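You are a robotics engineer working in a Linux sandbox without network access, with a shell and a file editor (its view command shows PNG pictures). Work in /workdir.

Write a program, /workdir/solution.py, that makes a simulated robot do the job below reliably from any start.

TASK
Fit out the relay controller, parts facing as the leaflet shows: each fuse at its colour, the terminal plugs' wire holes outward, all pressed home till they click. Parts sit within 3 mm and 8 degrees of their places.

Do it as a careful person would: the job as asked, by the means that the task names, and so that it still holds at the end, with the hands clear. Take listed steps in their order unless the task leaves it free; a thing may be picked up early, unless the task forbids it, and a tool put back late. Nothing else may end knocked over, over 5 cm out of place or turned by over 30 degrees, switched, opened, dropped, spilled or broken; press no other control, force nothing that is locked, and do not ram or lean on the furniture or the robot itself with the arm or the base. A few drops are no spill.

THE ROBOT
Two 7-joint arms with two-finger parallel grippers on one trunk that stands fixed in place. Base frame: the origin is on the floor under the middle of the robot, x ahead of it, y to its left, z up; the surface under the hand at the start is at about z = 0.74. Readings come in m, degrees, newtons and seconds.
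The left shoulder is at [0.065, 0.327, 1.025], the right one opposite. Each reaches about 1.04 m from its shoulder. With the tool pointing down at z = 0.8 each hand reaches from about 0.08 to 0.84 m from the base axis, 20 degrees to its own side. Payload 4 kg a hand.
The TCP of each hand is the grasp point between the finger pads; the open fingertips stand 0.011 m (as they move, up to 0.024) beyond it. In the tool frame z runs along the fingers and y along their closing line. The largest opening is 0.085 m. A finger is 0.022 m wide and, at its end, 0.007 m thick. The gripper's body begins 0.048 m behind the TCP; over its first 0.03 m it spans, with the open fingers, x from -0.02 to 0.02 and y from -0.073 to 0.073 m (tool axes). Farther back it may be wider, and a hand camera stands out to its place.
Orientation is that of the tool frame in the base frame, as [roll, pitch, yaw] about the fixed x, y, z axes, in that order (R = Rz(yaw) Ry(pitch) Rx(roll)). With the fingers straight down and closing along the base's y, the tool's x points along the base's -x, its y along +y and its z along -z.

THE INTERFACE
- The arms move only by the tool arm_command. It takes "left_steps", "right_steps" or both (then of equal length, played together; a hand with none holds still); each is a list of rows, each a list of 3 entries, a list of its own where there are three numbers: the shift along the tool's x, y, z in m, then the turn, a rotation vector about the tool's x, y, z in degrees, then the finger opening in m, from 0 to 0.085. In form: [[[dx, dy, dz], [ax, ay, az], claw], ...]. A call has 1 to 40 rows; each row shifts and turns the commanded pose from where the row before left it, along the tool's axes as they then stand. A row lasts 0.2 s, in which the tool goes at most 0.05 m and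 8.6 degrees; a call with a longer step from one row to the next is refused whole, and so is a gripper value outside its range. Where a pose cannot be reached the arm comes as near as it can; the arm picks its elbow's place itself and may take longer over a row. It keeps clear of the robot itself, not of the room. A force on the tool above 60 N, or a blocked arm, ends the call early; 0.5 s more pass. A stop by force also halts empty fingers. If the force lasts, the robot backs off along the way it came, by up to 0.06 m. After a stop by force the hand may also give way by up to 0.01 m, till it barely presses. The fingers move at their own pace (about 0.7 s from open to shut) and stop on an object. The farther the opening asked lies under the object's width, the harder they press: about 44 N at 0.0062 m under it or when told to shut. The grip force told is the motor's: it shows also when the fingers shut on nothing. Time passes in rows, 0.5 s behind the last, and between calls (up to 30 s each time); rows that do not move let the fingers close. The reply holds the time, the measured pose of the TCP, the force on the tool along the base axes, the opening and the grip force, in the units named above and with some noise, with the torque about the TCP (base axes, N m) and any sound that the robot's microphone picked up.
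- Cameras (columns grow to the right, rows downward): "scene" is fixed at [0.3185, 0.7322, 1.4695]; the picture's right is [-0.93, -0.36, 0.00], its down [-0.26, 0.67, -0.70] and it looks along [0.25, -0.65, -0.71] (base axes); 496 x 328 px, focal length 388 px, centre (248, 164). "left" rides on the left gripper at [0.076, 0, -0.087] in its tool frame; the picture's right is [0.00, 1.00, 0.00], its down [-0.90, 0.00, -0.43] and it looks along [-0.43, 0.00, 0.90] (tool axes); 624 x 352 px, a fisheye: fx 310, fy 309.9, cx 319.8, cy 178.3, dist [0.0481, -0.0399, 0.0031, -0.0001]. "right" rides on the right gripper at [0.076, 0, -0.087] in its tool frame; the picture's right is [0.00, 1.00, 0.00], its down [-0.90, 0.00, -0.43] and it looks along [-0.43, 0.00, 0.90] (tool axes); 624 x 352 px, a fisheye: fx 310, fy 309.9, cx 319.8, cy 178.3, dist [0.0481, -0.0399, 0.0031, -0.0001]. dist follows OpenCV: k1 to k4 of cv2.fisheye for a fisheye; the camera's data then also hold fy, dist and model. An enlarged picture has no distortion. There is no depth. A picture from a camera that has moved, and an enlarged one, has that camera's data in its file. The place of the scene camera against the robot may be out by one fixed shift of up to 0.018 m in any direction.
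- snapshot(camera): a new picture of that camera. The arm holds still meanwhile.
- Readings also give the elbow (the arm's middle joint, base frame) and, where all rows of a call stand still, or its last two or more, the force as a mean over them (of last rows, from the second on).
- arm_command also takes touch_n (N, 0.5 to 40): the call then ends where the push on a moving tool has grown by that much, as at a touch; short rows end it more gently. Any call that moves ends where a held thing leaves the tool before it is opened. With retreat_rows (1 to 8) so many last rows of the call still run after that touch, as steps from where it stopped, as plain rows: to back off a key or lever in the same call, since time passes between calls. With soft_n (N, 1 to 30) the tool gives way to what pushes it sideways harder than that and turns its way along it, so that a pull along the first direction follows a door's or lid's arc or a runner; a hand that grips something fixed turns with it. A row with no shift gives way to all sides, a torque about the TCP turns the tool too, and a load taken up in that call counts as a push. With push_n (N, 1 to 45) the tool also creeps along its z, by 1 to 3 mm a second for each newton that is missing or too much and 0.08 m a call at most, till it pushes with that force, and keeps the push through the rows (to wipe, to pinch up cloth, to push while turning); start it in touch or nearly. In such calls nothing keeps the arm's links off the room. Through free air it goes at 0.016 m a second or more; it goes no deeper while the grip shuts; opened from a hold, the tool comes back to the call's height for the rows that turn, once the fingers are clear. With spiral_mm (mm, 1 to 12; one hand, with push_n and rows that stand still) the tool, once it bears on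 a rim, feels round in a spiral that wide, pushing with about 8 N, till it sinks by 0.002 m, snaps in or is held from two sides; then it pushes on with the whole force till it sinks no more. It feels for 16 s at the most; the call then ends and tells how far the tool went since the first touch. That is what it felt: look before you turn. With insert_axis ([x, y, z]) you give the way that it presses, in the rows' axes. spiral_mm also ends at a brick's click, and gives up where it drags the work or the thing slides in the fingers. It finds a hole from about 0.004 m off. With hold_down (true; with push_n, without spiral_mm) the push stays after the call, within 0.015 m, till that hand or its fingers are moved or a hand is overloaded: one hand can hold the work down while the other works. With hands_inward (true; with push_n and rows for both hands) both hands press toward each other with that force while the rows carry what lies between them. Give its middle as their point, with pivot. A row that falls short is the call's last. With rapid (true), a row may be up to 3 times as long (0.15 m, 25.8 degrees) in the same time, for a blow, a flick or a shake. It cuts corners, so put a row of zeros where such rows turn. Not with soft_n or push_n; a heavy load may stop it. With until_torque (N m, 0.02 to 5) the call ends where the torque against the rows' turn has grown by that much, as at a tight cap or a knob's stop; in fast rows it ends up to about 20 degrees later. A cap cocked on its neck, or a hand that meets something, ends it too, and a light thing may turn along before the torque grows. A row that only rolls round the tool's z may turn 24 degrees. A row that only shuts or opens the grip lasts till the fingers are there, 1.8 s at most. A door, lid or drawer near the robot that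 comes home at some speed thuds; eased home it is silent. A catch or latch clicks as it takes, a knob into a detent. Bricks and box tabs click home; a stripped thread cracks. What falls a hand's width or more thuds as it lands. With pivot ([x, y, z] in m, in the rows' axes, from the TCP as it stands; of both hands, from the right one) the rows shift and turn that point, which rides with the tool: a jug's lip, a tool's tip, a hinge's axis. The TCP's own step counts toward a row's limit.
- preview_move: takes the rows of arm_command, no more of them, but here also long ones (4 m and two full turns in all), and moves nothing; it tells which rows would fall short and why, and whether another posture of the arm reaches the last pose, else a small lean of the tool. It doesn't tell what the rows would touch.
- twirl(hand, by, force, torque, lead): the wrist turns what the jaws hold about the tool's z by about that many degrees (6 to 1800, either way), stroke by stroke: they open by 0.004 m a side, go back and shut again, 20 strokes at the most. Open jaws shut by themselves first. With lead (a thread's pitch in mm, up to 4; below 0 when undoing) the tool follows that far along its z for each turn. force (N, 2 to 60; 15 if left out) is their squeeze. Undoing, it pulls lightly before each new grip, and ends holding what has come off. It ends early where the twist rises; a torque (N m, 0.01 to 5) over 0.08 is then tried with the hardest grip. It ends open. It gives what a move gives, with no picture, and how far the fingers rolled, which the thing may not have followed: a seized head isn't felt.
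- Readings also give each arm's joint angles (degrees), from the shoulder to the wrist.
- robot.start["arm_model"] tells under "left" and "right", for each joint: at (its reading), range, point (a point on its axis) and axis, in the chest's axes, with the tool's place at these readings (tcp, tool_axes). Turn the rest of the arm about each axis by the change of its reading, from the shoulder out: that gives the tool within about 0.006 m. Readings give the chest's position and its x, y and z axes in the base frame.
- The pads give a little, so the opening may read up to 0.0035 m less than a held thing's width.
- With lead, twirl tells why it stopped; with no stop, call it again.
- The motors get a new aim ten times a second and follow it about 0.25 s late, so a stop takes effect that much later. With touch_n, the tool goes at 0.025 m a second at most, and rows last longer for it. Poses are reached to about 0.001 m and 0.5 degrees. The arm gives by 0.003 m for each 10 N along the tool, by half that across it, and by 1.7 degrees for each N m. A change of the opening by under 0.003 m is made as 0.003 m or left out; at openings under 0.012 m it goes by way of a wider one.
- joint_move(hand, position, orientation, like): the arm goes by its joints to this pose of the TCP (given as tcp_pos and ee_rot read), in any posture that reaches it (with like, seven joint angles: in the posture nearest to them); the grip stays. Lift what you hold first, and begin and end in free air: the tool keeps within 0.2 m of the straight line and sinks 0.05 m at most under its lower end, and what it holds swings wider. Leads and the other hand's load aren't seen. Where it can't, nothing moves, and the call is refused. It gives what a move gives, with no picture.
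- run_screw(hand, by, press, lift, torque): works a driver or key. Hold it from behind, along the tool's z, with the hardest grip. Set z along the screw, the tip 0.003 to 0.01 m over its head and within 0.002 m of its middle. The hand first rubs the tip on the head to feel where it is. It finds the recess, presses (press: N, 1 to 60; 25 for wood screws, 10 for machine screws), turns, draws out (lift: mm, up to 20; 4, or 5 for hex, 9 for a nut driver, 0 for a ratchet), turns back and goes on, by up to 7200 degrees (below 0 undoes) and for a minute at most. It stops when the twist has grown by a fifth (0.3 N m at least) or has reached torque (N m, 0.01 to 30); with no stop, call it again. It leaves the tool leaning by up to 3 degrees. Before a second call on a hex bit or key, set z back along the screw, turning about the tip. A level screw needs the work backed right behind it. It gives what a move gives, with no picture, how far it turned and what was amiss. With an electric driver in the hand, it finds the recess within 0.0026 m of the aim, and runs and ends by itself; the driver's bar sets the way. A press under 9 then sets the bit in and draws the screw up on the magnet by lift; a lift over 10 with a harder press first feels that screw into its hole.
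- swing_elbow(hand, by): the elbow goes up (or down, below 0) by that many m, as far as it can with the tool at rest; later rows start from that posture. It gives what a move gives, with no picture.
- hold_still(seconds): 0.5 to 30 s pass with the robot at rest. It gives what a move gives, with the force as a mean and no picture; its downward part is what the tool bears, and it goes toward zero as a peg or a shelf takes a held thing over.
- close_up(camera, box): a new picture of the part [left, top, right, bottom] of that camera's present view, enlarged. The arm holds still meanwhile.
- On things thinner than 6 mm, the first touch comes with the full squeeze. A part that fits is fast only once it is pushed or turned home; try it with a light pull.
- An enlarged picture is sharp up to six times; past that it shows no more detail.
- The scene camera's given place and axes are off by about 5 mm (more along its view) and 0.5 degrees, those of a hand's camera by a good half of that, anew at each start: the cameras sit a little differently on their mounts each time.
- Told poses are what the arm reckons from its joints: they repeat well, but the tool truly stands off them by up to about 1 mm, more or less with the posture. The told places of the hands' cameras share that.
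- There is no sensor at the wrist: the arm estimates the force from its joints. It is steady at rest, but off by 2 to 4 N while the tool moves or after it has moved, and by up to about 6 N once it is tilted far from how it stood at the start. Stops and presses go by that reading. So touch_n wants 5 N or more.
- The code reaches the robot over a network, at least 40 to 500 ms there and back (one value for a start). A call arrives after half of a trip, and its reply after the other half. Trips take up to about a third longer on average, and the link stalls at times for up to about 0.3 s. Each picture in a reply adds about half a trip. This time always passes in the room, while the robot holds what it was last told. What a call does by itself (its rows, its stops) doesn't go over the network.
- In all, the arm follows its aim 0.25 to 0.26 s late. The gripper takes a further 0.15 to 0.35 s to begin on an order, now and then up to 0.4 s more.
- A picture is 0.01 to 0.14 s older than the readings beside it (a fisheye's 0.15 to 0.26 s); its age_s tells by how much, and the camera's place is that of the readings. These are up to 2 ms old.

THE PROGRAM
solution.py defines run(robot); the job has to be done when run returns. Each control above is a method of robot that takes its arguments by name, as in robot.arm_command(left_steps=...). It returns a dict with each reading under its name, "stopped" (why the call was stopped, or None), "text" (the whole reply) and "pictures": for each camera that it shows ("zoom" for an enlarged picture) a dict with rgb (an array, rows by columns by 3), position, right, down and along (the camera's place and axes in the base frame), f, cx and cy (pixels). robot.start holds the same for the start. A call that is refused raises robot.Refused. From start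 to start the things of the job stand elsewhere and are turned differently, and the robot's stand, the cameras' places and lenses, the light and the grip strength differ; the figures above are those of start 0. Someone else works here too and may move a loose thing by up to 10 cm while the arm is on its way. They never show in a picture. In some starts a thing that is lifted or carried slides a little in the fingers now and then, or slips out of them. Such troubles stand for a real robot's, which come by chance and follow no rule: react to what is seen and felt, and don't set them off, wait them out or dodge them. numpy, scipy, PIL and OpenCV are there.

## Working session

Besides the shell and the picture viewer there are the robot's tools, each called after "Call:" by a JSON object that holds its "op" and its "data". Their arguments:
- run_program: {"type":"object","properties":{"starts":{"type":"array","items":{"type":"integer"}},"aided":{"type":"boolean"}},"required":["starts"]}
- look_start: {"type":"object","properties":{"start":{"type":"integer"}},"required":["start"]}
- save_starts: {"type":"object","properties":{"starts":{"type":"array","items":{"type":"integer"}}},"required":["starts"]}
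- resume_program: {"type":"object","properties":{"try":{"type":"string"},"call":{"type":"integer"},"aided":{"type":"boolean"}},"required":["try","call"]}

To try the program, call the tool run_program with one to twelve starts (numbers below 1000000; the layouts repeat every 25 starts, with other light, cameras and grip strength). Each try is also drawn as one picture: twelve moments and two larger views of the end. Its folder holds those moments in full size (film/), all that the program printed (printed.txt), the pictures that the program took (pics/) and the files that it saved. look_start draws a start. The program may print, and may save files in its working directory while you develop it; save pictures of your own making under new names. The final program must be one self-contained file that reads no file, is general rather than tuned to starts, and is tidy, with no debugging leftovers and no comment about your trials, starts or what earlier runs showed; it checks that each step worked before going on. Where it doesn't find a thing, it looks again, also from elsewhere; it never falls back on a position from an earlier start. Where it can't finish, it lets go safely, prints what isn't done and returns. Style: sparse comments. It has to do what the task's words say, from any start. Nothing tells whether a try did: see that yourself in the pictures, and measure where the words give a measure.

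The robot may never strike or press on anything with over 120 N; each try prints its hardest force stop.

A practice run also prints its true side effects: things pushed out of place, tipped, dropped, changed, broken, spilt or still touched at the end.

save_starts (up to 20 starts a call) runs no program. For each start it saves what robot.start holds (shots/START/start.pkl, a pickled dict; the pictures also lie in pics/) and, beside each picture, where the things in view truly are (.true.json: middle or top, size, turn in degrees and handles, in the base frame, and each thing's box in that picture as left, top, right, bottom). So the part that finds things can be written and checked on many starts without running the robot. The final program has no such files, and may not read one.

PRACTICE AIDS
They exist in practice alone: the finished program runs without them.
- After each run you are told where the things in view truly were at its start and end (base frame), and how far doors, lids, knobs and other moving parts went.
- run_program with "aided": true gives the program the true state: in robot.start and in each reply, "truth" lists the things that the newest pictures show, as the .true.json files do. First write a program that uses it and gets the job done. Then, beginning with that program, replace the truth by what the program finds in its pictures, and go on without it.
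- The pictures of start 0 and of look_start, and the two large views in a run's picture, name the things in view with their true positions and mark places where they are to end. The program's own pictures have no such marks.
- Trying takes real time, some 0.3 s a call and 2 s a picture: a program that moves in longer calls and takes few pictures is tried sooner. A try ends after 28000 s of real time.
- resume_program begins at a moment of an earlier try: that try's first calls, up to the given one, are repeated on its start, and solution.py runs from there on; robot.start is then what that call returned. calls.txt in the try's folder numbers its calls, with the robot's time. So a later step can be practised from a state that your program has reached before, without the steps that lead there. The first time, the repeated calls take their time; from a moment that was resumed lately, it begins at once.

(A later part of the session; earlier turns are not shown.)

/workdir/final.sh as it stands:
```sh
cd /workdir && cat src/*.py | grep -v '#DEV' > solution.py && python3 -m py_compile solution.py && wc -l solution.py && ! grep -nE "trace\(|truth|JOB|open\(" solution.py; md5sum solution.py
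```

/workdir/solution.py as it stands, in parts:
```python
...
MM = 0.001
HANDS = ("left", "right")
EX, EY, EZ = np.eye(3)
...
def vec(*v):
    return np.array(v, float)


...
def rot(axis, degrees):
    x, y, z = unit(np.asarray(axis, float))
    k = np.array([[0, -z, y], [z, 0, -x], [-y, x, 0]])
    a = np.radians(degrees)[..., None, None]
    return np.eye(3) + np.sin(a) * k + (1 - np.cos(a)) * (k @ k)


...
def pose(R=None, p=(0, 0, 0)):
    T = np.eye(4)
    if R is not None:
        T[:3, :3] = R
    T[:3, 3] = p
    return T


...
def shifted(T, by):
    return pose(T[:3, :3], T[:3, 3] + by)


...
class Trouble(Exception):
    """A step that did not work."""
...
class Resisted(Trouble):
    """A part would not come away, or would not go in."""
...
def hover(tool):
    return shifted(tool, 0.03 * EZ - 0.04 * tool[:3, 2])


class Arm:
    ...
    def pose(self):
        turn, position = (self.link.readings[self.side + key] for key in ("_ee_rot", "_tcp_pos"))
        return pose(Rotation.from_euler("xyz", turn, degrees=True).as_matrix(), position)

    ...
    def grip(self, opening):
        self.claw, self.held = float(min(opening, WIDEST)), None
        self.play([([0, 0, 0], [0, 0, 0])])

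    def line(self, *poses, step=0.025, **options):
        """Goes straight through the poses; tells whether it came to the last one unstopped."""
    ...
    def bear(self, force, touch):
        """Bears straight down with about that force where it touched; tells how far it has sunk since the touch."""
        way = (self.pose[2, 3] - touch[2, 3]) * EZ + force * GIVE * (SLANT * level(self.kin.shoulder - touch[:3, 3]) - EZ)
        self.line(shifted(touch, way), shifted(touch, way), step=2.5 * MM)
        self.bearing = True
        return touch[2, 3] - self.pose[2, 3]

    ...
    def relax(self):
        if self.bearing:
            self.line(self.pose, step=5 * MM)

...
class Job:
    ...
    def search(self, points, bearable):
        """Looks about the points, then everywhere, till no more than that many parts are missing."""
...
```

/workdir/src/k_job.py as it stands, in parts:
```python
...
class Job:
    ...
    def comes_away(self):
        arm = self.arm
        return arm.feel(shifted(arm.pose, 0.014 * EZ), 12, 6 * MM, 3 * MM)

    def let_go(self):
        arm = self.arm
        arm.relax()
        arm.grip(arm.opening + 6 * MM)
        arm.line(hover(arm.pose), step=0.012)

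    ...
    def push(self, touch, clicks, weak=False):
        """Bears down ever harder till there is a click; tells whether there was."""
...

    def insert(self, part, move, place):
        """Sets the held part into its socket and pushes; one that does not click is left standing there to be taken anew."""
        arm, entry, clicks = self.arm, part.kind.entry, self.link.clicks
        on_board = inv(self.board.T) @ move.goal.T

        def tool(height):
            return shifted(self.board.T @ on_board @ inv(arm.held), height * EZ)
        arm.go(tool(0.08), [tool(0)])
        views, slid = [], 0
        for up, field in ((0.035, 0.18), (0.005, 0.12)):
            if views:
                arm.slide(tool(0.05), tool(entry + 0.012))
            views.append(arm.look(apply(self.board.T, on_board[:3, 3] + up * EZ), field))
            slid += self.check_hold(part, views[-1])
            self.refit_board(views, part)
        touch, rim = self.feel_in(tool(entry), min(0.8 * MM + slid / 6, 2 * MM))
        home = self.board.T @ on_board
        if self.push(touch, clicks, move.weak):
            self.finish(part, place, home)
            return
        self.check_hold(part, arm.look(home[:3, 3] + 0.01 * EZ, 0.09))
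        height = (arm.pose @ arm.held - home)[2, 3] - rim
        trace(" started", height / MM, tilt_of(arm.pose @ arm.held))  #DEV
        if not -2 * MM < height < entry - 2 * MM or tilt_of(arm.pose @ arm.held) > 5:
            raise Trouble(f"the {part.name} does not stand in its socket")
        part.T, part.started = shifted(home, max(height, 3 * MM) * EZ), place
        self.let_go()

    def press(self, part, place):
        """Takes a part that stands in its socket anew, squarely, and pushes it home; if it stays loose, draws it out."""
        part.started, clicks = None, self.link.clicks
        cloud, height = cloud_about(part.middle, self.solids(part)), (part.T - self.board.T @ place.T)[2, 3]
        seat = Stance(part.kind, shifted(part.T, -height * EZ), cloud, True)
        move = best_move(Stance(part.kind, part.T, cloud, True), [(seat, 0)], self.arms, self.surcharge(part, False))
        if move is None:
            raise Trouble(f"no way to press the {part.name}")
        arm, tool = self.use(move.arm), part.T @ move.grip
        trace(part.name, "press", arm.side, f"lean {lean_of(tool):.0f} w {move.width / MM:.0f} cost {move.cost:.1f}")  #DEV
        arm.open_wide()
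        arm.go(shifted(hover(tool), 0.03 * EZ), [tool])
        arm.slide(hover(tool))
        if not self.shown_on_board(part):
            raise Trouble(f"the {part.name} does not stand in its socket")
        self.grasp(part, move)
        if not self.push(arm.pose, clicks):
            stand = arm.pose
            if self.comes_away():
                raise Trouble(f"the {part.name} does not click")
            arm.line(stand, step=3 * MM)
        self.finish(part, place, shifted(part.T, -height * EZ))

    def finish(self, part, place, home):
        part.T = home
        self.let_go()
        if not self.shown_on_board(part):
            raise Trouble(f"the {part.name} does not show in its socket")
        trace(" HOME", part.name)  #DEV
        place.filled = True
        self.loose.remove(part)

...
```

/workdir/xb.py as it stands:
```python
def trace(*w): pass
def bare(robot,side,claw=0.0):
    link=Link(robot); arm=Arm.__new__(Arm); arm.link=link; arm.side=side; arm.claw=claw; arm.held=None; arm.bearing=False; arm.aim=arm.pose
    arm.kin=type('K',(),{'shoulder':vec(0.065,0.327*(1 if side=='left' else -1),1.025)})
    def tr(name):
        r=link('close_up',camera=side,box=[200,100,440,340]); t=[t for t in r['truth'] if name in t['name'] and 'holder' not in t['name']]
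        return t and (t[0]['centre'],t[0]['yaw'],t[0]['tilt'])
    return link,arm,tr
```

Call:
{"op": "resume_program", "data": {"try": "058_start87", "call": 633, "aided": true}}

```text
start 87: the program ran to its end; ended at 1111 s after 17 calls; force stops 0; side effects: relay cube0 is still touched; picture: runs/059_start87/film.png
truly, at the start (base frame, m): red fuse middle [0.63, 0.181, 0.754], turned -90.0 degrees; blue fuse middle [0.783, 0.215, 0.742], turned -67.0 degrees; yellow fuse middle [0.658, 0.1, 0.742], turned -50.0 degrees; green fuse middle [0.63, 0.229, 0.754], turned -90.0 degrees; green terminal plug middle [0.51, 0.144, 0.756], turned -105.0 degrees; green terminal plug middle [0.532, 0.262, 0.746], turned 27.0 degrees; green terminal plug middle [0.57, 0.131, 0.746], turned 109.0 degrees; green terminal plug middle [0.57, 0.073, 0.749], turned -98.0 degrees; blue display module middle [0.612, -0.542, 0.749], turned -42.0 degrees; purple control module middle [0.542, -0.27, 0.749], turned 102.0 degrees; red radio module middle [0.701, -0.357, 0.754], turned 5.0 degrees; white knob middle [0.431, -0.35, 0.748], turned 50.0 degrees; orange relay middle [0.579, 0.325, 0.75], turned -80.0 degrees; orange relay middle [0.822, 0.151, 0.75], turned 140.0 degrees; orange relay middle [0.715, 0.181, 0.765], turned -90.0 degrees; orange relay middle [0.699, 0.085, 0.751], turned 77.0 degrees
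truly, at the end (base frame, m): red fuse middle [0.6, 0.028, 0.764], turned -90.0 degrees; blue fuse middle [0.6, -0.013, 0.764], turned 90.0 degrees; yellow fuse middle [0.62, -0.057, 0.755], turned 88.0 degrees; green fuse middle [0.6, -0.095, 0.764], turned -90.0 degrees; green terminal plug middle [0.555, 0.028, 0.766], turned -90.0 degrees; green terminal plug middle [0.555, -0.013, 0.766], turned -90.0 degrees; green terminal plug middle [0.525, -0.04, 0.746], turned 90.0 degrees; green terminal plug middle [0.556, -0.095, 0.766], turned -90.0 degrees; blue display module middle [0.656, -0.156, 0.764], turned -90.0 degrees; purple control module middle [0.608, -0.156, 0.764], turned -90.0 degrees; red radio module middle [0.56, -0.138, 0.769], turned -90.0 degrees; white knob middle [0.56, -0.178, 0.77], turned -14.0 degrees; orange relay middle [0.648, -0.012, 0.775], turned 90.0 degrees; orange relay middle [0.822, 0.151, 0.75], turned 140.0 degrees; orange relay middle [0.648, 0.028, 0.775], turned -90.0 degrees; orange relay middle [0.699, 0.085, 0.751], turned 77.0 degrees
left [ 0.6475 -0.013   0.7933] [[-0.0, 1.0, -0.0], [1.0, 0.0, -0.0], [-0.0, -0.0, -1.0]] 0.10000000000019954 0.0268 26.7 [-1.2, 1.2, 2.0] [([0.648, -0.011, 0.778], 6)]
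20 [-0.4  0.1 -0.1] [1.6, -0.7, 14.4] [-0.14, 0.09, -0.14] None None [([0.648, -0.011, 0.777], 6)]
25 [-0.5  0.2 -0.1] [2.4, -1.2, 18.0] [-0.13, 0.06, -0.14] None None [([0.648, -0.011, 0.777], 6)]
30 [-0.9  0.2  0. ] [2.6, -1.1, 21.3] [-0.13, 0.04, -0.16] None None [([0.648, -0.011, 0.777], 7)]
36 [-1.   0.2  0. ] [2.4, -1.0, 24.7] [-0.08, 0.06, -0.17] None None [([0.647, -0.011, 0.777], 7)]
42 [-1.1  0.3 -0.2] [4.0, -2.1, 28.5] [-0.11, -0.02, -0.18] None None [([0.647, -0.011, 0.777], 7)]
48 [-1.4  0.1 -0.9] [5.0, -2.6, 30.4] [-0.14, 0.01, -0.2] None None [([0.647, -0.012, 0.777], 6)]
54 [-1.1  0.1 -3. ] [7.1, -4.8, 33.0] [-0.03, 0.09, -0.21] None None [([0.648, -0.012, 0.775], 4)]
[([0.648, -0.012, 0.775], 3)]
```

```bash
cd /workdir && cat > x15.py <<'E'
def run(robot):
    side=min(HANDS,key=lambda s: robot.start[s+'_tcp_pos'][2])
    link,arm,tr=bare(robot,side); T0=arm.pose
    def relay():
        r=link('close_up',camera=side,box=[200,100,440,340]); return [(t['centre'],t['tilt']) for t in r['truth'] if t['name']=='orange relay' and abs(t['centre'][1]+0.013)<0.01]
    for f in (20,25,30,36): arm.bear(f,T0)
    print(relay()); foot=vec(0.648,-0.013,0.7665)
    for swing in (-4,-8,-12,-6,0,4,8,12,6,0):
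        arm.bear(32,pose(rot(T0[:3,1],swing),foot)@shifted(T0,-foot)); r=link.readings
        print(swing,((arm.pose-T0)[:3,3]/MM).round(1),r[side+'_force'],r[side+'_ft_torque'],r.get('heard'),r.get('stopped'),relay())
        if link.clicks: break
    arm.relax(); arm.grip(arm.opening+0.006); arm.line(hover(arm.pose),step=0.012); print(relay())
E
cat src/*.py | grep -v '#DEV' > solution.py; cat xb.py x15.py >> solution.py; python3 -m py_compile solution.py
python3 - <<'E'
import glob,re
n=0
for f in sorted(glob.glob('/workdir/runs/0[3-5]*/trace.txt')):
    L=[l for l in open(f).read().splitlines() if re.search(r' press |PUSHED|HOME|TROUBLE|-> | shown',l)]
    for i,l in enumerate(L):
        if ' press ' in l:
            n+=1; nxt=L[i+1:i+5]
            if len(nxt)==4 and 'PUSHED 0' in nxt[1]: print(f[14:26],l[:40],'|',nxt[2][:95],'|',nxt[3][:25])
print(n)
E
```

```text
042_start12/  126.4 red fuse press left lean 0 w 6 co |  147.3 TROUBLE Trouble the red fuse does not click |  168.6 red fuse -> seat l
048_start32/ 2161.2 relay press right lean 0 w 27 cos | 2196.2 TROUBLE Trouble the relay does not click | 2219.7 relay -> seat righ
053_start35/  607.5 blue fuse press right lean 0 w 6  |  632.6 TROUBLE Trouble the blue fuse does not click |  654.2 blue fuse -> seat 
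39
```

Call:
{"op": "resume_program", "data": {"try": "058_start87", "call": 633, "aided": true}}

```text
start 87: the program ran to its end; ended at 1113 s after 17 calls; force stops 0; side effects: none; picture: runs/060_start87/film.png
truly, at the start (base frame, m): red fuse middle [0.63, 0.181, 0.754], turned -90.0 degrees; blue fuse middle [0.783, 0.215, 0.742], turned -67.0 degrees; yellow fuse middle [0.658, 0.1, 0.742], turned -50.0 degrees; green fuse middle [0.63, 0.229, 0.754], turned -90.0 degrees; green terminal plug middle [0.51, 0.144, 0.756], turned -105.0 degrees; green terminal plug middle [0.532, 0.262, 0.746], turned 27.0 degrees; green terminal plug middle [0.57, 0.131, 0.746], turned 109.0 degrees; green terminal plug middle [0.57, 0.073, 0.749], turned -98.0 degrees; blue display module middle [0.612, -0.542, 0.749], turned -42.0 degrees; purple control module middle [0.542, -0.27, 0.749], turned 102.0 degrees; red radio module middle [0.701, -0.357, 0.754], turned 5.0 degrees; white knob middle [0.431, -0.35, 0.748], turned 50.0 degrees; orange relay middle [0.579, 0.325, 0.75], turned -80.0 degrees; orange relay middle [0.822, 0.151, 0.75], turned 140.0 degrees; orange relay middle [0.715, 0.181, 0.765], turned -90.0 degrees; orange relay middle [0.699, 0.085, 0.751], turned 77.0 degrees
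truly, at the end (base frame, m): red fuse middle [0.6, 0.028, 0.764], turned -90.0 degrees; blue fuse middle [0.6, -0.013, 0.764], turned 90.0 degrees; yellow fuse middle [0.62, -0.057, 0.755], turned 88.0 degrees; green fuse middle [0.6, -0.095, 0.764], turned -90.0 degrees; green terminal plug middle [0.555, 0.028, 0.766], turned -90.0 degrees; green terminal plug middle [0.555, -0.013, 0.766], turned -90.0 degrees; green terminal plug middle [0.525, -0.04, 0.746], turned 90.0 degrees; green terminal plug middle [0.556, -0.095, 0.766], turned -90.0 degrees; blue display module middle [0.656, -0.156, 0.764], turned -90.0 degrees; purple control module middle [0.608, -0.156, 0.764], turned -90.0 degrees; red radio module middle [0.56, -0.138, 0.769], turned -90.0 degrees; white knob middle [0.56, -0.178, 0.77], turned -14.0 degrees; orange relay middle [0.648, -0.013, 0.775], turned 90.0 degrees; orange relay middle [0.822, 0.151, 0.75], turned 140.0 degrees; orange relay middle [0.648, 0.028, 0.775], turned -90.0 degrees; orange relay middle [0.699, 0.085, 0.751], turned 77.0 degrees
[([0.647, -0.011, 0.777], 7)]
-4 [-0.9  1.9 -0.9] [5.1, -3.2, 20.2] [0.02, 0.07, -0.24] None None [([0.648, -0.011, 0.777], 7)]
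-8 [-1.   3.  -1.6] [3.8, -4.4, 21.2] [0.35, -0.01, -0.29] None None [([0.648, -0.011, 0.777], 7)]
-12 [-1.1  4.5 -2.2] [1.6, -4.1, 21.8] [0.43, -0.21, -0.29] None None [([0.648, -0.011, 0.777], 7)]
-6 [-0.6  1.7 -4.3] [4.8, -5.0, 19.1] [-0.07, 0.2, -0.24] snap None [([0.648, -0.013, 0.775], 2)]
[([0.648, -0.013, 0.775], 2)]
```

```bash
cd /workdir && python3 - <<'E'
p='src/k_job.py'; s=open(p).read()
s=s.replace('''    def insert(self, part, move, place):''','''    def rock(self, touch, foot, clicks):
        """Bears down and swings the part about its foot, to right one that stands cocked; tells whether it clicked."""
        for swing in (5, 10, 5, 0, -5, -10, -5, 0):
            if self.link.clicks == clicks:
                self.arm.bear(32, pose(rot(touch[:3, 1], swing), foot) @ shifted(touch, -foot))
        self.arm.relax()
        return self.link.clicks > clicks

    def insert(self, part, move, place):''')
a=s.index("        if not self.push(arm.pose, clicks):"); b=s.index("    def finish(")
s=s[:a]+'''        touch, home = arm.pose, shifted(part.T, -height * EZ)
        if self.push(touch, clicks) or self.rock(touch, home[:3, 3], clicks):
            self.finish(part, place, home)
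            return
        stand = arm.pose
        if self.comes_away():
            raise Trouble(f"the {part.name} does not click")
        arm.line(stand, step=3 * MM)
        self.let_go()
        part.started = place
        raise Resisted(f"the {part.name} sticks in its socket without a click")

'''+s[b:]
open(p,'w').write(s)
E
diff src_v6/k_job.py src/k_job.py | head -50
cat > x15.py <<'E'
def run(robot):
    link,arm,tr=bare(robot,'left'); job=Job.__new__(Job); job.link,job.arm=link,arm; T0=arm.pose
    print(job.push(T0,0), job.rock(T0,vec(0.648,-0.013,0.7636),0)); job.let_go()
E
cat src/*.py | grep -v '#DEV' > solution.py; cat xb.py x15.py >> solution.py; python3 -m py_compile solution.py
```

```text
443a444,451
>     def rock(self, touch, foot, clicks):
>         """Bears down and swings the part about its foot, to right one that stands cocked; tells whether it clicked."""
>         for swing in (5, 10, 5, 0, -5, -10, -5, 0):
>             if self.link.clicks == clicks:
>                 self.arm.bear(32, pose(rot(touch[:3, 1], swing), foot) @ shifted(touch, -foot))
>         self.arm.relax()
>         return self.link.clicks > clicks
> 
488,493c496,506
<         if not self.push(arm.pose, clicks):
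<             stand = arm.pose
<             if self.comes_away():
<                 raise Trouble(f"the {part.name} does not click")
<             arm.line(stand, step=3 * MM)
<         self.finish(part, place, shifted(part.T, -height * EZ))
---
>         touch, home = arm.pose, shifted(part.T, -height * EZ)
>         if self.push(touch, clicks) or self.rock(touch, home[:3, 3], clicks):
>             self.finish(part, place, home)
>             return
>         stand = arm.pose
>         if self.comes_away():
>             raise Trouble(f"the {part.name} does not click")
>         arm.line(stand, step=3 * MM)
>         self.let_go()
>         part.started = place
>         raise Resisted(f"the {part.name} sticks in its socket without a click")
```

Call:
{"op": "resume_program", "data": {"try": "058_start87", "call": 633}}

```text
start 87: the program ran to its end; ended at 1112 s after 9 calls; force stops 0; side effects: none; picture: runs/061_start87/film.png
truly, at the start (base frame, m): red fuse middle [0.63, 0.181, 0.754], turned -90.0 degrees; blue fuse middle [0.783, 0.215, 0.742], turned -67.0 degrees; yellow fuse middle [0.658, 0.1, 0.742], turned -50.0 degrees; green fuse middle [0.63, 0.229, 0.754], turned -90.0 degrees; green terminal plug middle [0.51, 0.144, 0.756], turned -105.0 degrees; green terminal plug middle [0.532, 0.262, 0.746], turned 27.0 degrees; green terminal plug middle [0.57, 0.131, 0.746], turned 109.0 degrees; green terminal plug middle [0.57, 0.073, 0.749], turned -98.0 degrees; blue display module middle [0.612, -0.542, 0.749], turned -42.0 degrees; purple control module middle [0.542, -0.27, 0.749], turned 102.0 degrees; red radio module middle [0.701, -0.357, 0.754], turned 5.0 degrees; white knob middle [0.431, -0.35, 0.748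], turned 50.0 degrees; orange relay middle [0.579, 0.325, 0.75], turned -80.0 degrees; orange relay middle [0.822, 0.151, 0.75], turned 140.0 degrees; orange relay middle [0.715, 0.181, 0.765], turned -90.0 degrees; orange relay middle [0.699, 0.085, 0.751], turned 77.0 degrees
truly, at the end (base frame, m): red fuse middle [0.6, 0.028, 0.764], turned -90.0 degrees; blue fuse middle [0.6, -0.013, 0.764], turned 90.0 degrees; yellow fuse middle [0.62, -0.057, 0.755], turned 88.0 degrees; green fuse middle [0.6, -0.095, 0.764], turned -90.0 degrees; green terminal plug middle [0.555, 0.028, 0.766], turned -90.0 degrees; green terminal plug middle [0.555, -0.013, 0.766], turned -90.0 degrees; green terminal plug middle [0.525, -0.04, 0.746], turned 90.0 degrees; green terminal plug middle [0.556, -0.095, 0.766], turned -90.0 degrees; blue display module middle [0.656, -0.156, 0.764], turned -90.0 degrees; purple control module middle [0.608, -0.156, 0.764], turned -90.0 degrees; red radio module middle [0.56, -0.138, 0.769], turned -90.0 degrees; white knob middle [0.56, -0.178, 0.77], turned -14.0 degrees; orange relay middle [0.648, -0.013, 0.775], turned 90.0 degrees; orange relay middle [0.822, 0.151, 0.75], turned 140.0 degrees; orange relay middle [0.648, 0.028, 0.775], turned -90.0 degrees; orange relay middle [0.699, 0.085, 0.751], turned 77.0 degrees
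False True
```

```bash
cd /workdir && bash final.sh; awk 'length>125' solution.py | wc -l; cp solution.py solution_v7_clean.py; rm -rf src_v7; cp -r src src_v7; grep -c "^def run" solution.py
```

```text
2272 solution.py
59:    return float(np.degrees(np.arccos(np.clip((np.trace(R) - 1) / 2, -1, 1))))
f6c49e8c1801700bc43483696308cd1a  solution.py
0
1
```

Call:
{"op": "run_program", "data": {"starts": [200,201,202,203,204]}}

```text
start 200: the program ran to its end; ended at 1258 s after 699 calls; force stops 0; side effects: none; picture: runs/062_start200/film.png
truly, at the start (base frame, m): red fuse middle [0.553, 0.197, 0.742], turned -171.0 degrees; blue fuse middle [0.56, 0.437, 0.742], turned -57.0 degrees; yellow fuse middle [0.531, 0.119, 0.745], turned -63.0 degrees; green fuse middle [0.58, 0.279, 0.754], turned -90.0 degrees; green terminal plug middle [0.406, 0.311, 0.746], turned 138.0 degrees; green terminal plug middle [0.371, 0.181, 0.746], turned 78.0 degrees; green terminal plug middle [0.423, 0.149, 0.746], turned -127.0 degrees; green terminal plug middle [0.451, 0.06, 0.746], turned 172.0 degrees; blue display module middle [0.691, 0.074, 0.749], turned 132.0 degrees; purple control module middle [0.654, -0.198, 0.749], turned 71.0 degrees; red radio module middle [0.356, -0.023, 0.754], turned 125.0 degrees; white knob middle [0.705, -0.342, 0.748], turned 163.0 degrees; orange relay middle [0.738, 0.317, 0.75], turned 171.0 degrees; orange relay middle [0.734, 0.241, 0.75], turned -145.0 degrees; orange relay middle [0.665, 0.231, 0.765], turned -90.0 degrees; orange relay middle [0.629, 0.164, 0.75], turned -88.0 degrees
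truly, at the end (base frame, m): red fuse middle [0.55, 0.078, 0.764], turned -90.0 degrees; blue fuse middle [0.55, 0.036, 0.764], turned 90.0 degrees; yellow fuse middle [0.55, -0.004, 0.764], turned 90.0 degrees; green fuse middle [0.55, -0.045, 0.764], turned -90.0 degrees; green terminal plug middle [0.506, 0.037, 0.766], turned -90.0 degrees; green terminal plug middle [0.506, 0.078, 0.766], turned -90.0 degrees; green terminal plug middle [0.506, -0.004, 0.766], turned -90.0 degrees; green terminal plug middle [0.506, -0.045, 0.766], turned -90.0 degrees; blue display module middle [0.606, -0.106, 0.764], turned -90.0 degrees; purple control module middle [0.558, -0.106, 0.764], turned -90.0 degrees; red radio module middle [0.51, -0.088, 0.769], turned -90.0 degrees; white knob middle [0.51, -0.128, 0.77], turned 67.0 degrees; orange relay middle [0.598, -0.045, 0.775], turned 90.0 degrees; orange relay middle [0.598, -0.005, 0.775], turned -90.0 degrees; orange relay middle [0.598, 0.078, 0.775], turned -90.0 degrees; orange relay middle [0.598, 0.037, 0.775], turned -90.0 degrees
All parts are fitted.

start 201: the program ran to its end; ended at 1545 s after 802 calls; force stops 0; side effects: none; picture: runs/062_start201/film.png
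truly, at the start (base frame, m): red fuse middle [0.541, 0.221, 0.742], turned -61.0 degrees; blue fuse middle [0.514, 0.329, 0.742], turned 7.0 degrees; yellow fuse middle [0.606, 0.118, 0.742], turned 153.0 degrees; green fuse middle [0.609, 0.193, 0.742], turned 172.0 degrees; green terminal plug middle [0.399, 0.286, 0.746], turned -70.0 degrees; green terminal plug middle [0.409, 0.152, 0.756], turned -118.0 degrees; green terminal plug middle [0.386, 0.11, 0.756], turned -118.0 degrees; green terminal plug middle [0.524, 0.108, 0.746], turned -11.0 degrees; blue display module middle [0.731, -0.344, 0.749], turned -171.0 degrees; purple control module middle [0.66, -0.26, 0.749], turned 73.0 degrees; red radio module middle [0.444, -0.123, 0.754], turned 7.0 degrees; white knob middle [0.497, -0.351, 0.748], turned 83.0 degrees; orange relay middle [0.715, 0.35, 0.75], turned -128.0 degrees; orange relay middle [0.823, 0.224, 0.75], turned -1.0 degrees; orange relay middle [0.737, 0.24, 0.75], turned -145.0 degrees; orange relay middle [0.66, 0.044, 0.751], turned 20.0 degrees
truly, at the end (base frame, m): red fuse middle [0.55, 0.028, 0.764], turned 90.0 degrees; blue fuse middle [0.55, -0.013, 0.764], turned 90.0 degrees; yellow fuse middle [0.55, -0.054, 0.764], turned -90.0 degrees; green fuse middle [0.55, -0.095, 0.764], turned 90.0 degrees; green terminal plug middle [0.506, -0.054, 0.766], turned -90.0 degrees; green terminal plug middle [0.506, -0.013, 0.766], turned -90.0 degrees; green terminal plug middle [0.505, 0.028, 0.766], turned -90.0 degrees; green terminal plug middle [0.506, -0.095, 0.766], turned -90.0 degrees; blue display module middle [0.606, -0.156, 0.764], turned -89.0 degrees; purple control module middle [0.558, -0.156, 0.764],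 turned -90.0 degrees; red radio module middle [0.51, -0.138, 0.769], turned -90.0 degrees; white knob middle [0.51, -0.178, 0.77], turned 177.0 degrees; orange relay middle [0.598, -0.013, 0.775], turned -90.0 degrees; orange relay middle [0.598, -0.095, 0.775], turned -90.0 degrees; orange relay middle [0.598, -0.054, 0.775], turned -90.0 degrees; orange relay middle [0.598, 0.027, 0.775], turned -90.0 degrees
Setback with the yellow fuse: the hand did not get there
Setback with the yellow fuse: the fingers did not close on the yellow fuse
Setback with the plug: the part left the fingers
Setback with the plug: the part left the fingers
Setback with the display module: the part does not enter its socket
Setback with the relay: the part left the fingers
All parts are fitted.

start 202: the program ran to its end; ended at 1558 s after 744 calls; force stops 0; side effects: none; picture: runs/062_start202/film.png
truly, at the start (base frame, m): red fuse middle [0.58, 0.131, 0.754], turned -90.0 degrees; blue fuse middle [0.562, 0.27, 0.742], turned 98.0 degrees; yellow fuse middle [0.543, 0.109, 0.742], turned 34.0 degrees; green fuse middle [0.58, 0.179, 0.754], turned -90.0 degrees; green terminal plug middle [0.56, 0.326, 0.746], turned -165.0 degrees; green terminal plug middle [0.347, 0.091, 0.746], turned 36.0 degrees; green terminal plug middle [0.505, 0.131, 0.756], turned -90.0 degrees; green terminal plug middle [0.429, 0.042, 0.746], turned 124.0 degrees; blue display module middle [0.416, -0.069, 0.749], turned -55.0 degrees; purple control module middle [0.7, -0.206, 0.749], turned 110.0 degrees; red radio module middle [0.668, -0.373, 0.754], turned 27.0 degrees; white knob middle [0.389, -0.166, 0.748], turned -31.0 degrees; orange relay middle [0.725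, 0.266, 0.75], turned -137.0 degrees; orange relay middle [0.734, 0.198, 0.75], turned 104.0 degrees; orange relay middle [0.713, 0.125, 0.75], turned 175.0 degrees; orange relay middle [0.712, -0.039, 0.75], turned 109.0 degrees
truly, at the end (base frame, m): red fuse middle [0.55, -0.022, 0.764], turned -90.0 degrees; blue fuse middle [0.55, -0.063, 0.764], turned 90.0 degrees; yellow fuse middle [0.55, -0.104, 0.764], turned 90.0 degrees; green fuse middle [0.55, -0.145, 0.764], turned -90.0 degrees; green terminal plug middle [0.506, -0.145, 0.766], turned -90.0 degrees; green terminal plug middle [0.506, -0.063, 0.766], turned -91.0 degrees; green terminal plug middle [0.506, -0.022, 0.766], turned -90.0 degrees; green terminal plug middle [0.506, -0.104, 0.766], turned -90.0 degrees; blue display module middle [0.606, -0.206, 0.764], turned -90.0 degrees; purple control module middle [0.558, -0.206, 0.764], turned -90.0 degrees; red radio module middle [0.51, -0.188, 0.769], turned -90.0 degrees; white knob middle [0.51, -0.228, 0.77], turned -113.0 degrees; orange relay middle [0.598, -0.103, 0.775], turned -90.0 degrees; orange relay middle [0.598, -0.145, 0.775], turned 90.0 degrees; orange relay middle [0.598, -0.064, 0.775], turned -90.0 degrees; orange relay middle [0.598, -0.022, 0.775], turned 90.0 degrees
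Setback with the blue fuse: the fingers did not close on the blue fuse
All parts are fitted.

start 203: the program ran to its end; ended at 2273 s after 1029 calls; force stops 0; side effects: relay plug2 is still touched; picture: runs/062_start203/film.png
truly, at the start (base frame, m): red fuse middle [0.58, 0.231, 0.754], turned -90.0 degrees; blue fuse middle [0.739, 0.298, 0.742], turned -110.0 degrees; yellow fuse middle [0.625, 0.161, 0.742], turned -65.0 degrees; green fuse middle [0.555, 0.168, 0.742], turned -165.0 degrees; green terminal plug middle [0.437, 0.276, 0.746], turned -138.0 degrees; green terminal plug middle [0.505, 0.279, 0.756], turned -90.0 degrees; green terminal plug middle [0.539, 0.226, 0.746], turned -68.0 degrees; green terminal plug middle [0.418, 0.087, 0.746], turned 103.0 degrees; blue display module middle [0.527, -0.246, 0.749], turned -65.0 degrees; purple control module middle [0.655, -0.448, 0.749], turned -90.0 degrees; red radio module middle [0.715, -0.109, 0.754], turned -138.0 degrees; white knob middle [0.731, -0.018, 0.748], turned -155.0 degrees; orange relay middle [0.624, 0.327, 0.75], turned 77.0 degrees; orange relay middle [0.793, 0.257, 0.75], turned -67.0 degrees; orange relay middle [0.709, 0.112, 0.75], turned -106.0 degrees; orange relay middle [0.794, 0.175, 0.75], turned 40.0 degrees
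truly, at the end (base frame, m): red fuse middle [0.55, 0.078, 0.764], turned -90.0 degrees; blue fuse middle [0.55, 0.037, 0.764], turned 90.0 degrees; yellow fuse middle [0.55, -0.004, 0.764], turned 90.0 degrees; green fuse middle [0.55, -0.045, 0.764], turned -90.0 degrees; green terminal plug middle [0.506, -0.004, 0.766], turned -90.0 degrees; green terminal plug middle [0.506, 0.078, 0.766], turned -90.0 degrees; green terminal plug middle [0.095, 0.394, 0.75], turned -16.0 degrees; green terminal plug middle [0.506, 0.037, 0.766], turned -90.0 degrees; blue display module middle [0.606, -0.106, 0.764], turned -90.0 degrees; purple control module middle [0.558, -0.106, 0.764], turned -90.0 degrees; red radio module middle [0.51, -0.088, 0.769], turned -90.0 degrees; white knob middle [0.51, -0.128, 0.77], turned -107.0 degrees; orange relay middle [0.598, 0.079, 0.775], turned 90.0 degrees; orange relay middle [0.598, -0.045, 0.775], turned -90.0 degrees; orange relay middle [0.598, 0.037, 0.775], turned -90.0 degrees; orange relay middle [0.598, -0.004, 0.775], turned -90.0 degrees
Setback with the yellow fuse: the part left the fingers
Setback with the plug: the plug does not stand in its socket
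Setback with the plug: the part left the fingers
Setback with the relay: the part does not enter its socket
Not fitted: plug

start 204: the program ran to its end; ended at 1435 s after 782 calls; force stops 0; side effects: none; picture: runs/062_start204/film.png
truly, at the start (base frame, m): red fuse middle [0.63, 0.231, 0.754], turned -90.0 degrees; blue fuse middle [0.5, 0.409, 0.742], turned 75.0 degrees; yellow fuse middle [0.728, -0.001, 0.742], turned -105.0 degrees; green fuse middle [0.657, 0.214, 0.742], turned 67.0 degrees; green terminal plug middle [0.382, 0.224, 0.746], turned 102.0 degrees; green terminal plug middle [0.555, 0.279, 0.756], turned -90.0 degrees; green terminal plug middle [0.481, 0.183, 0.746], turned -106.0 degrees; green terminal plug middle [0.555, 0.183, 0.756], turned -90.0 degrees; blue display module middle [0.492, 0.01, 0.749], turned 121.0 degrees; purple control module middle [0.541, -0.392, 0.749], turned -23.0 degrees; red radio module middle [0.744, -0.207, 0.754], turned -49.0 degrees; white knob middle [0.812, -0.293, 0.748], turned -140.0 degrees; orange relay middle [0.678, 0.318, 0.75], turned 99.0 degrees; orange relay middle [0.734, 0.255, 0.765], turned -89.0 degrees; orange relay middle [0.735, 0.207, 0.765], turned -89.0 degrees; orange relay middle [0.673, 0.153, 0.75], turned -48.0 degrees
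truly, at the end (base frame, m): red fuse middle [0.6, 0.078, 0.764], turned -90.0 degrees; blue fuse middle [0.6, 0.037, 0.764], turned 90.0 degrees; yellow fuse middle [0.6, -0.004, 0.764], turned 90.0 degrees; green fuse middle [0.6, -0.045, 0.764], turned 90.0 degrees; green terminal plug middle [0.556, -0.004, 0.766], turned -90.0 degrees; green terminal plug middle [0.556, 0.037, 0.766], turned -90.0 degrees; green terminal plug middle [0.556, -0.045, 0.766], turned -90.0 degrees; green terminal plug middle [0.556, 0.078, 0.766], turned -90.0 degrees; blue display module middle [0.656, -0.106, 0.764], turned -91.0 degrees; purple control module middle [0.608, -0.106, 0.764], turned -90.0 degrees; red radio module middle [0.56, -0.088, 0.769], turned -90.0 degrees; white knob middle [0.56, -0.128, 0.77], turned -80.0 degrees; orange relay middle [0.648, -0.004, 0.775], turned 90.0 degrees; orange relay middle [0.648, -0.045, 0.775], turned -90.0 degrees; orange relay middle [0.648, 0.078, 0.775], turned 90.0 degrees; orange relay middle [0.648, 0.037, 0.775], turned -90.0 degrees
Setback with the relay: the hand did not get there
Setback with the relay: the part does not enter its socket
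All parts are fitted.
```

```bash
cd /workdir && md5sum solution.py solution_v7_clean.py && ls runs | tail -8
```

```text
f6c49e8c1801700bc43483696308cd1a  solution.py
f6c49e8c1801700bc43483696308cd1a  solution_v7_clean.py
059_start87
060_start87
061_start87
062_start200
062_start201
062_start202
062_start203
062_start204
```

View /workdir/runs/062_start203/film.png

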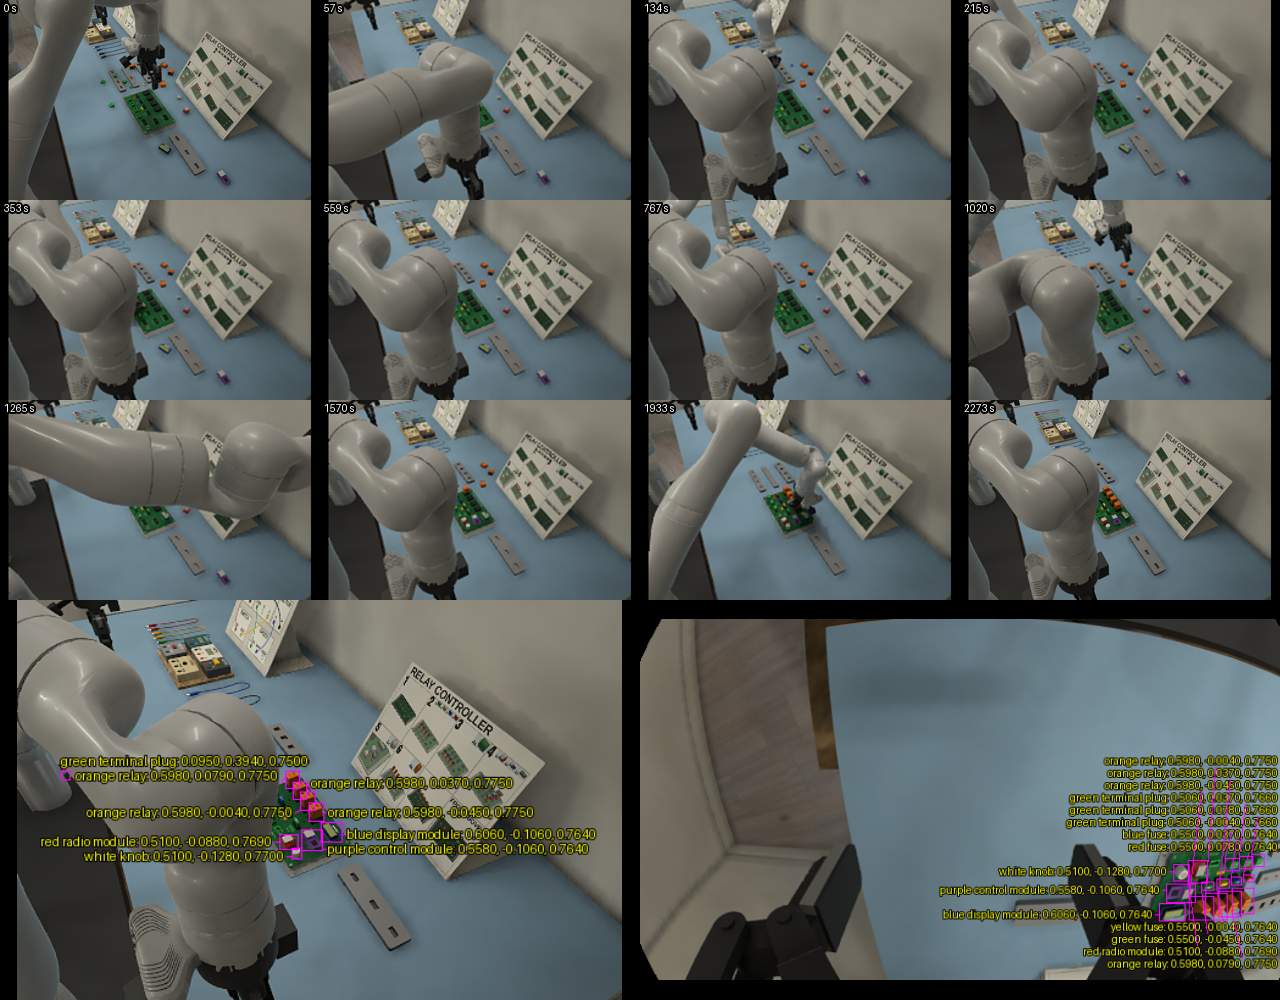

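```bash
cd /workdir && tail -20 runs/062_start203/printed.txt
```

```text
Setback with the yellow fuse: the part left the fingers
Setback with the plug: the plug does not stand in its socket
Setback with the plug: the part left the fingers
Setback with the relay: the part does not enter its socket
Not fitted: plug
```

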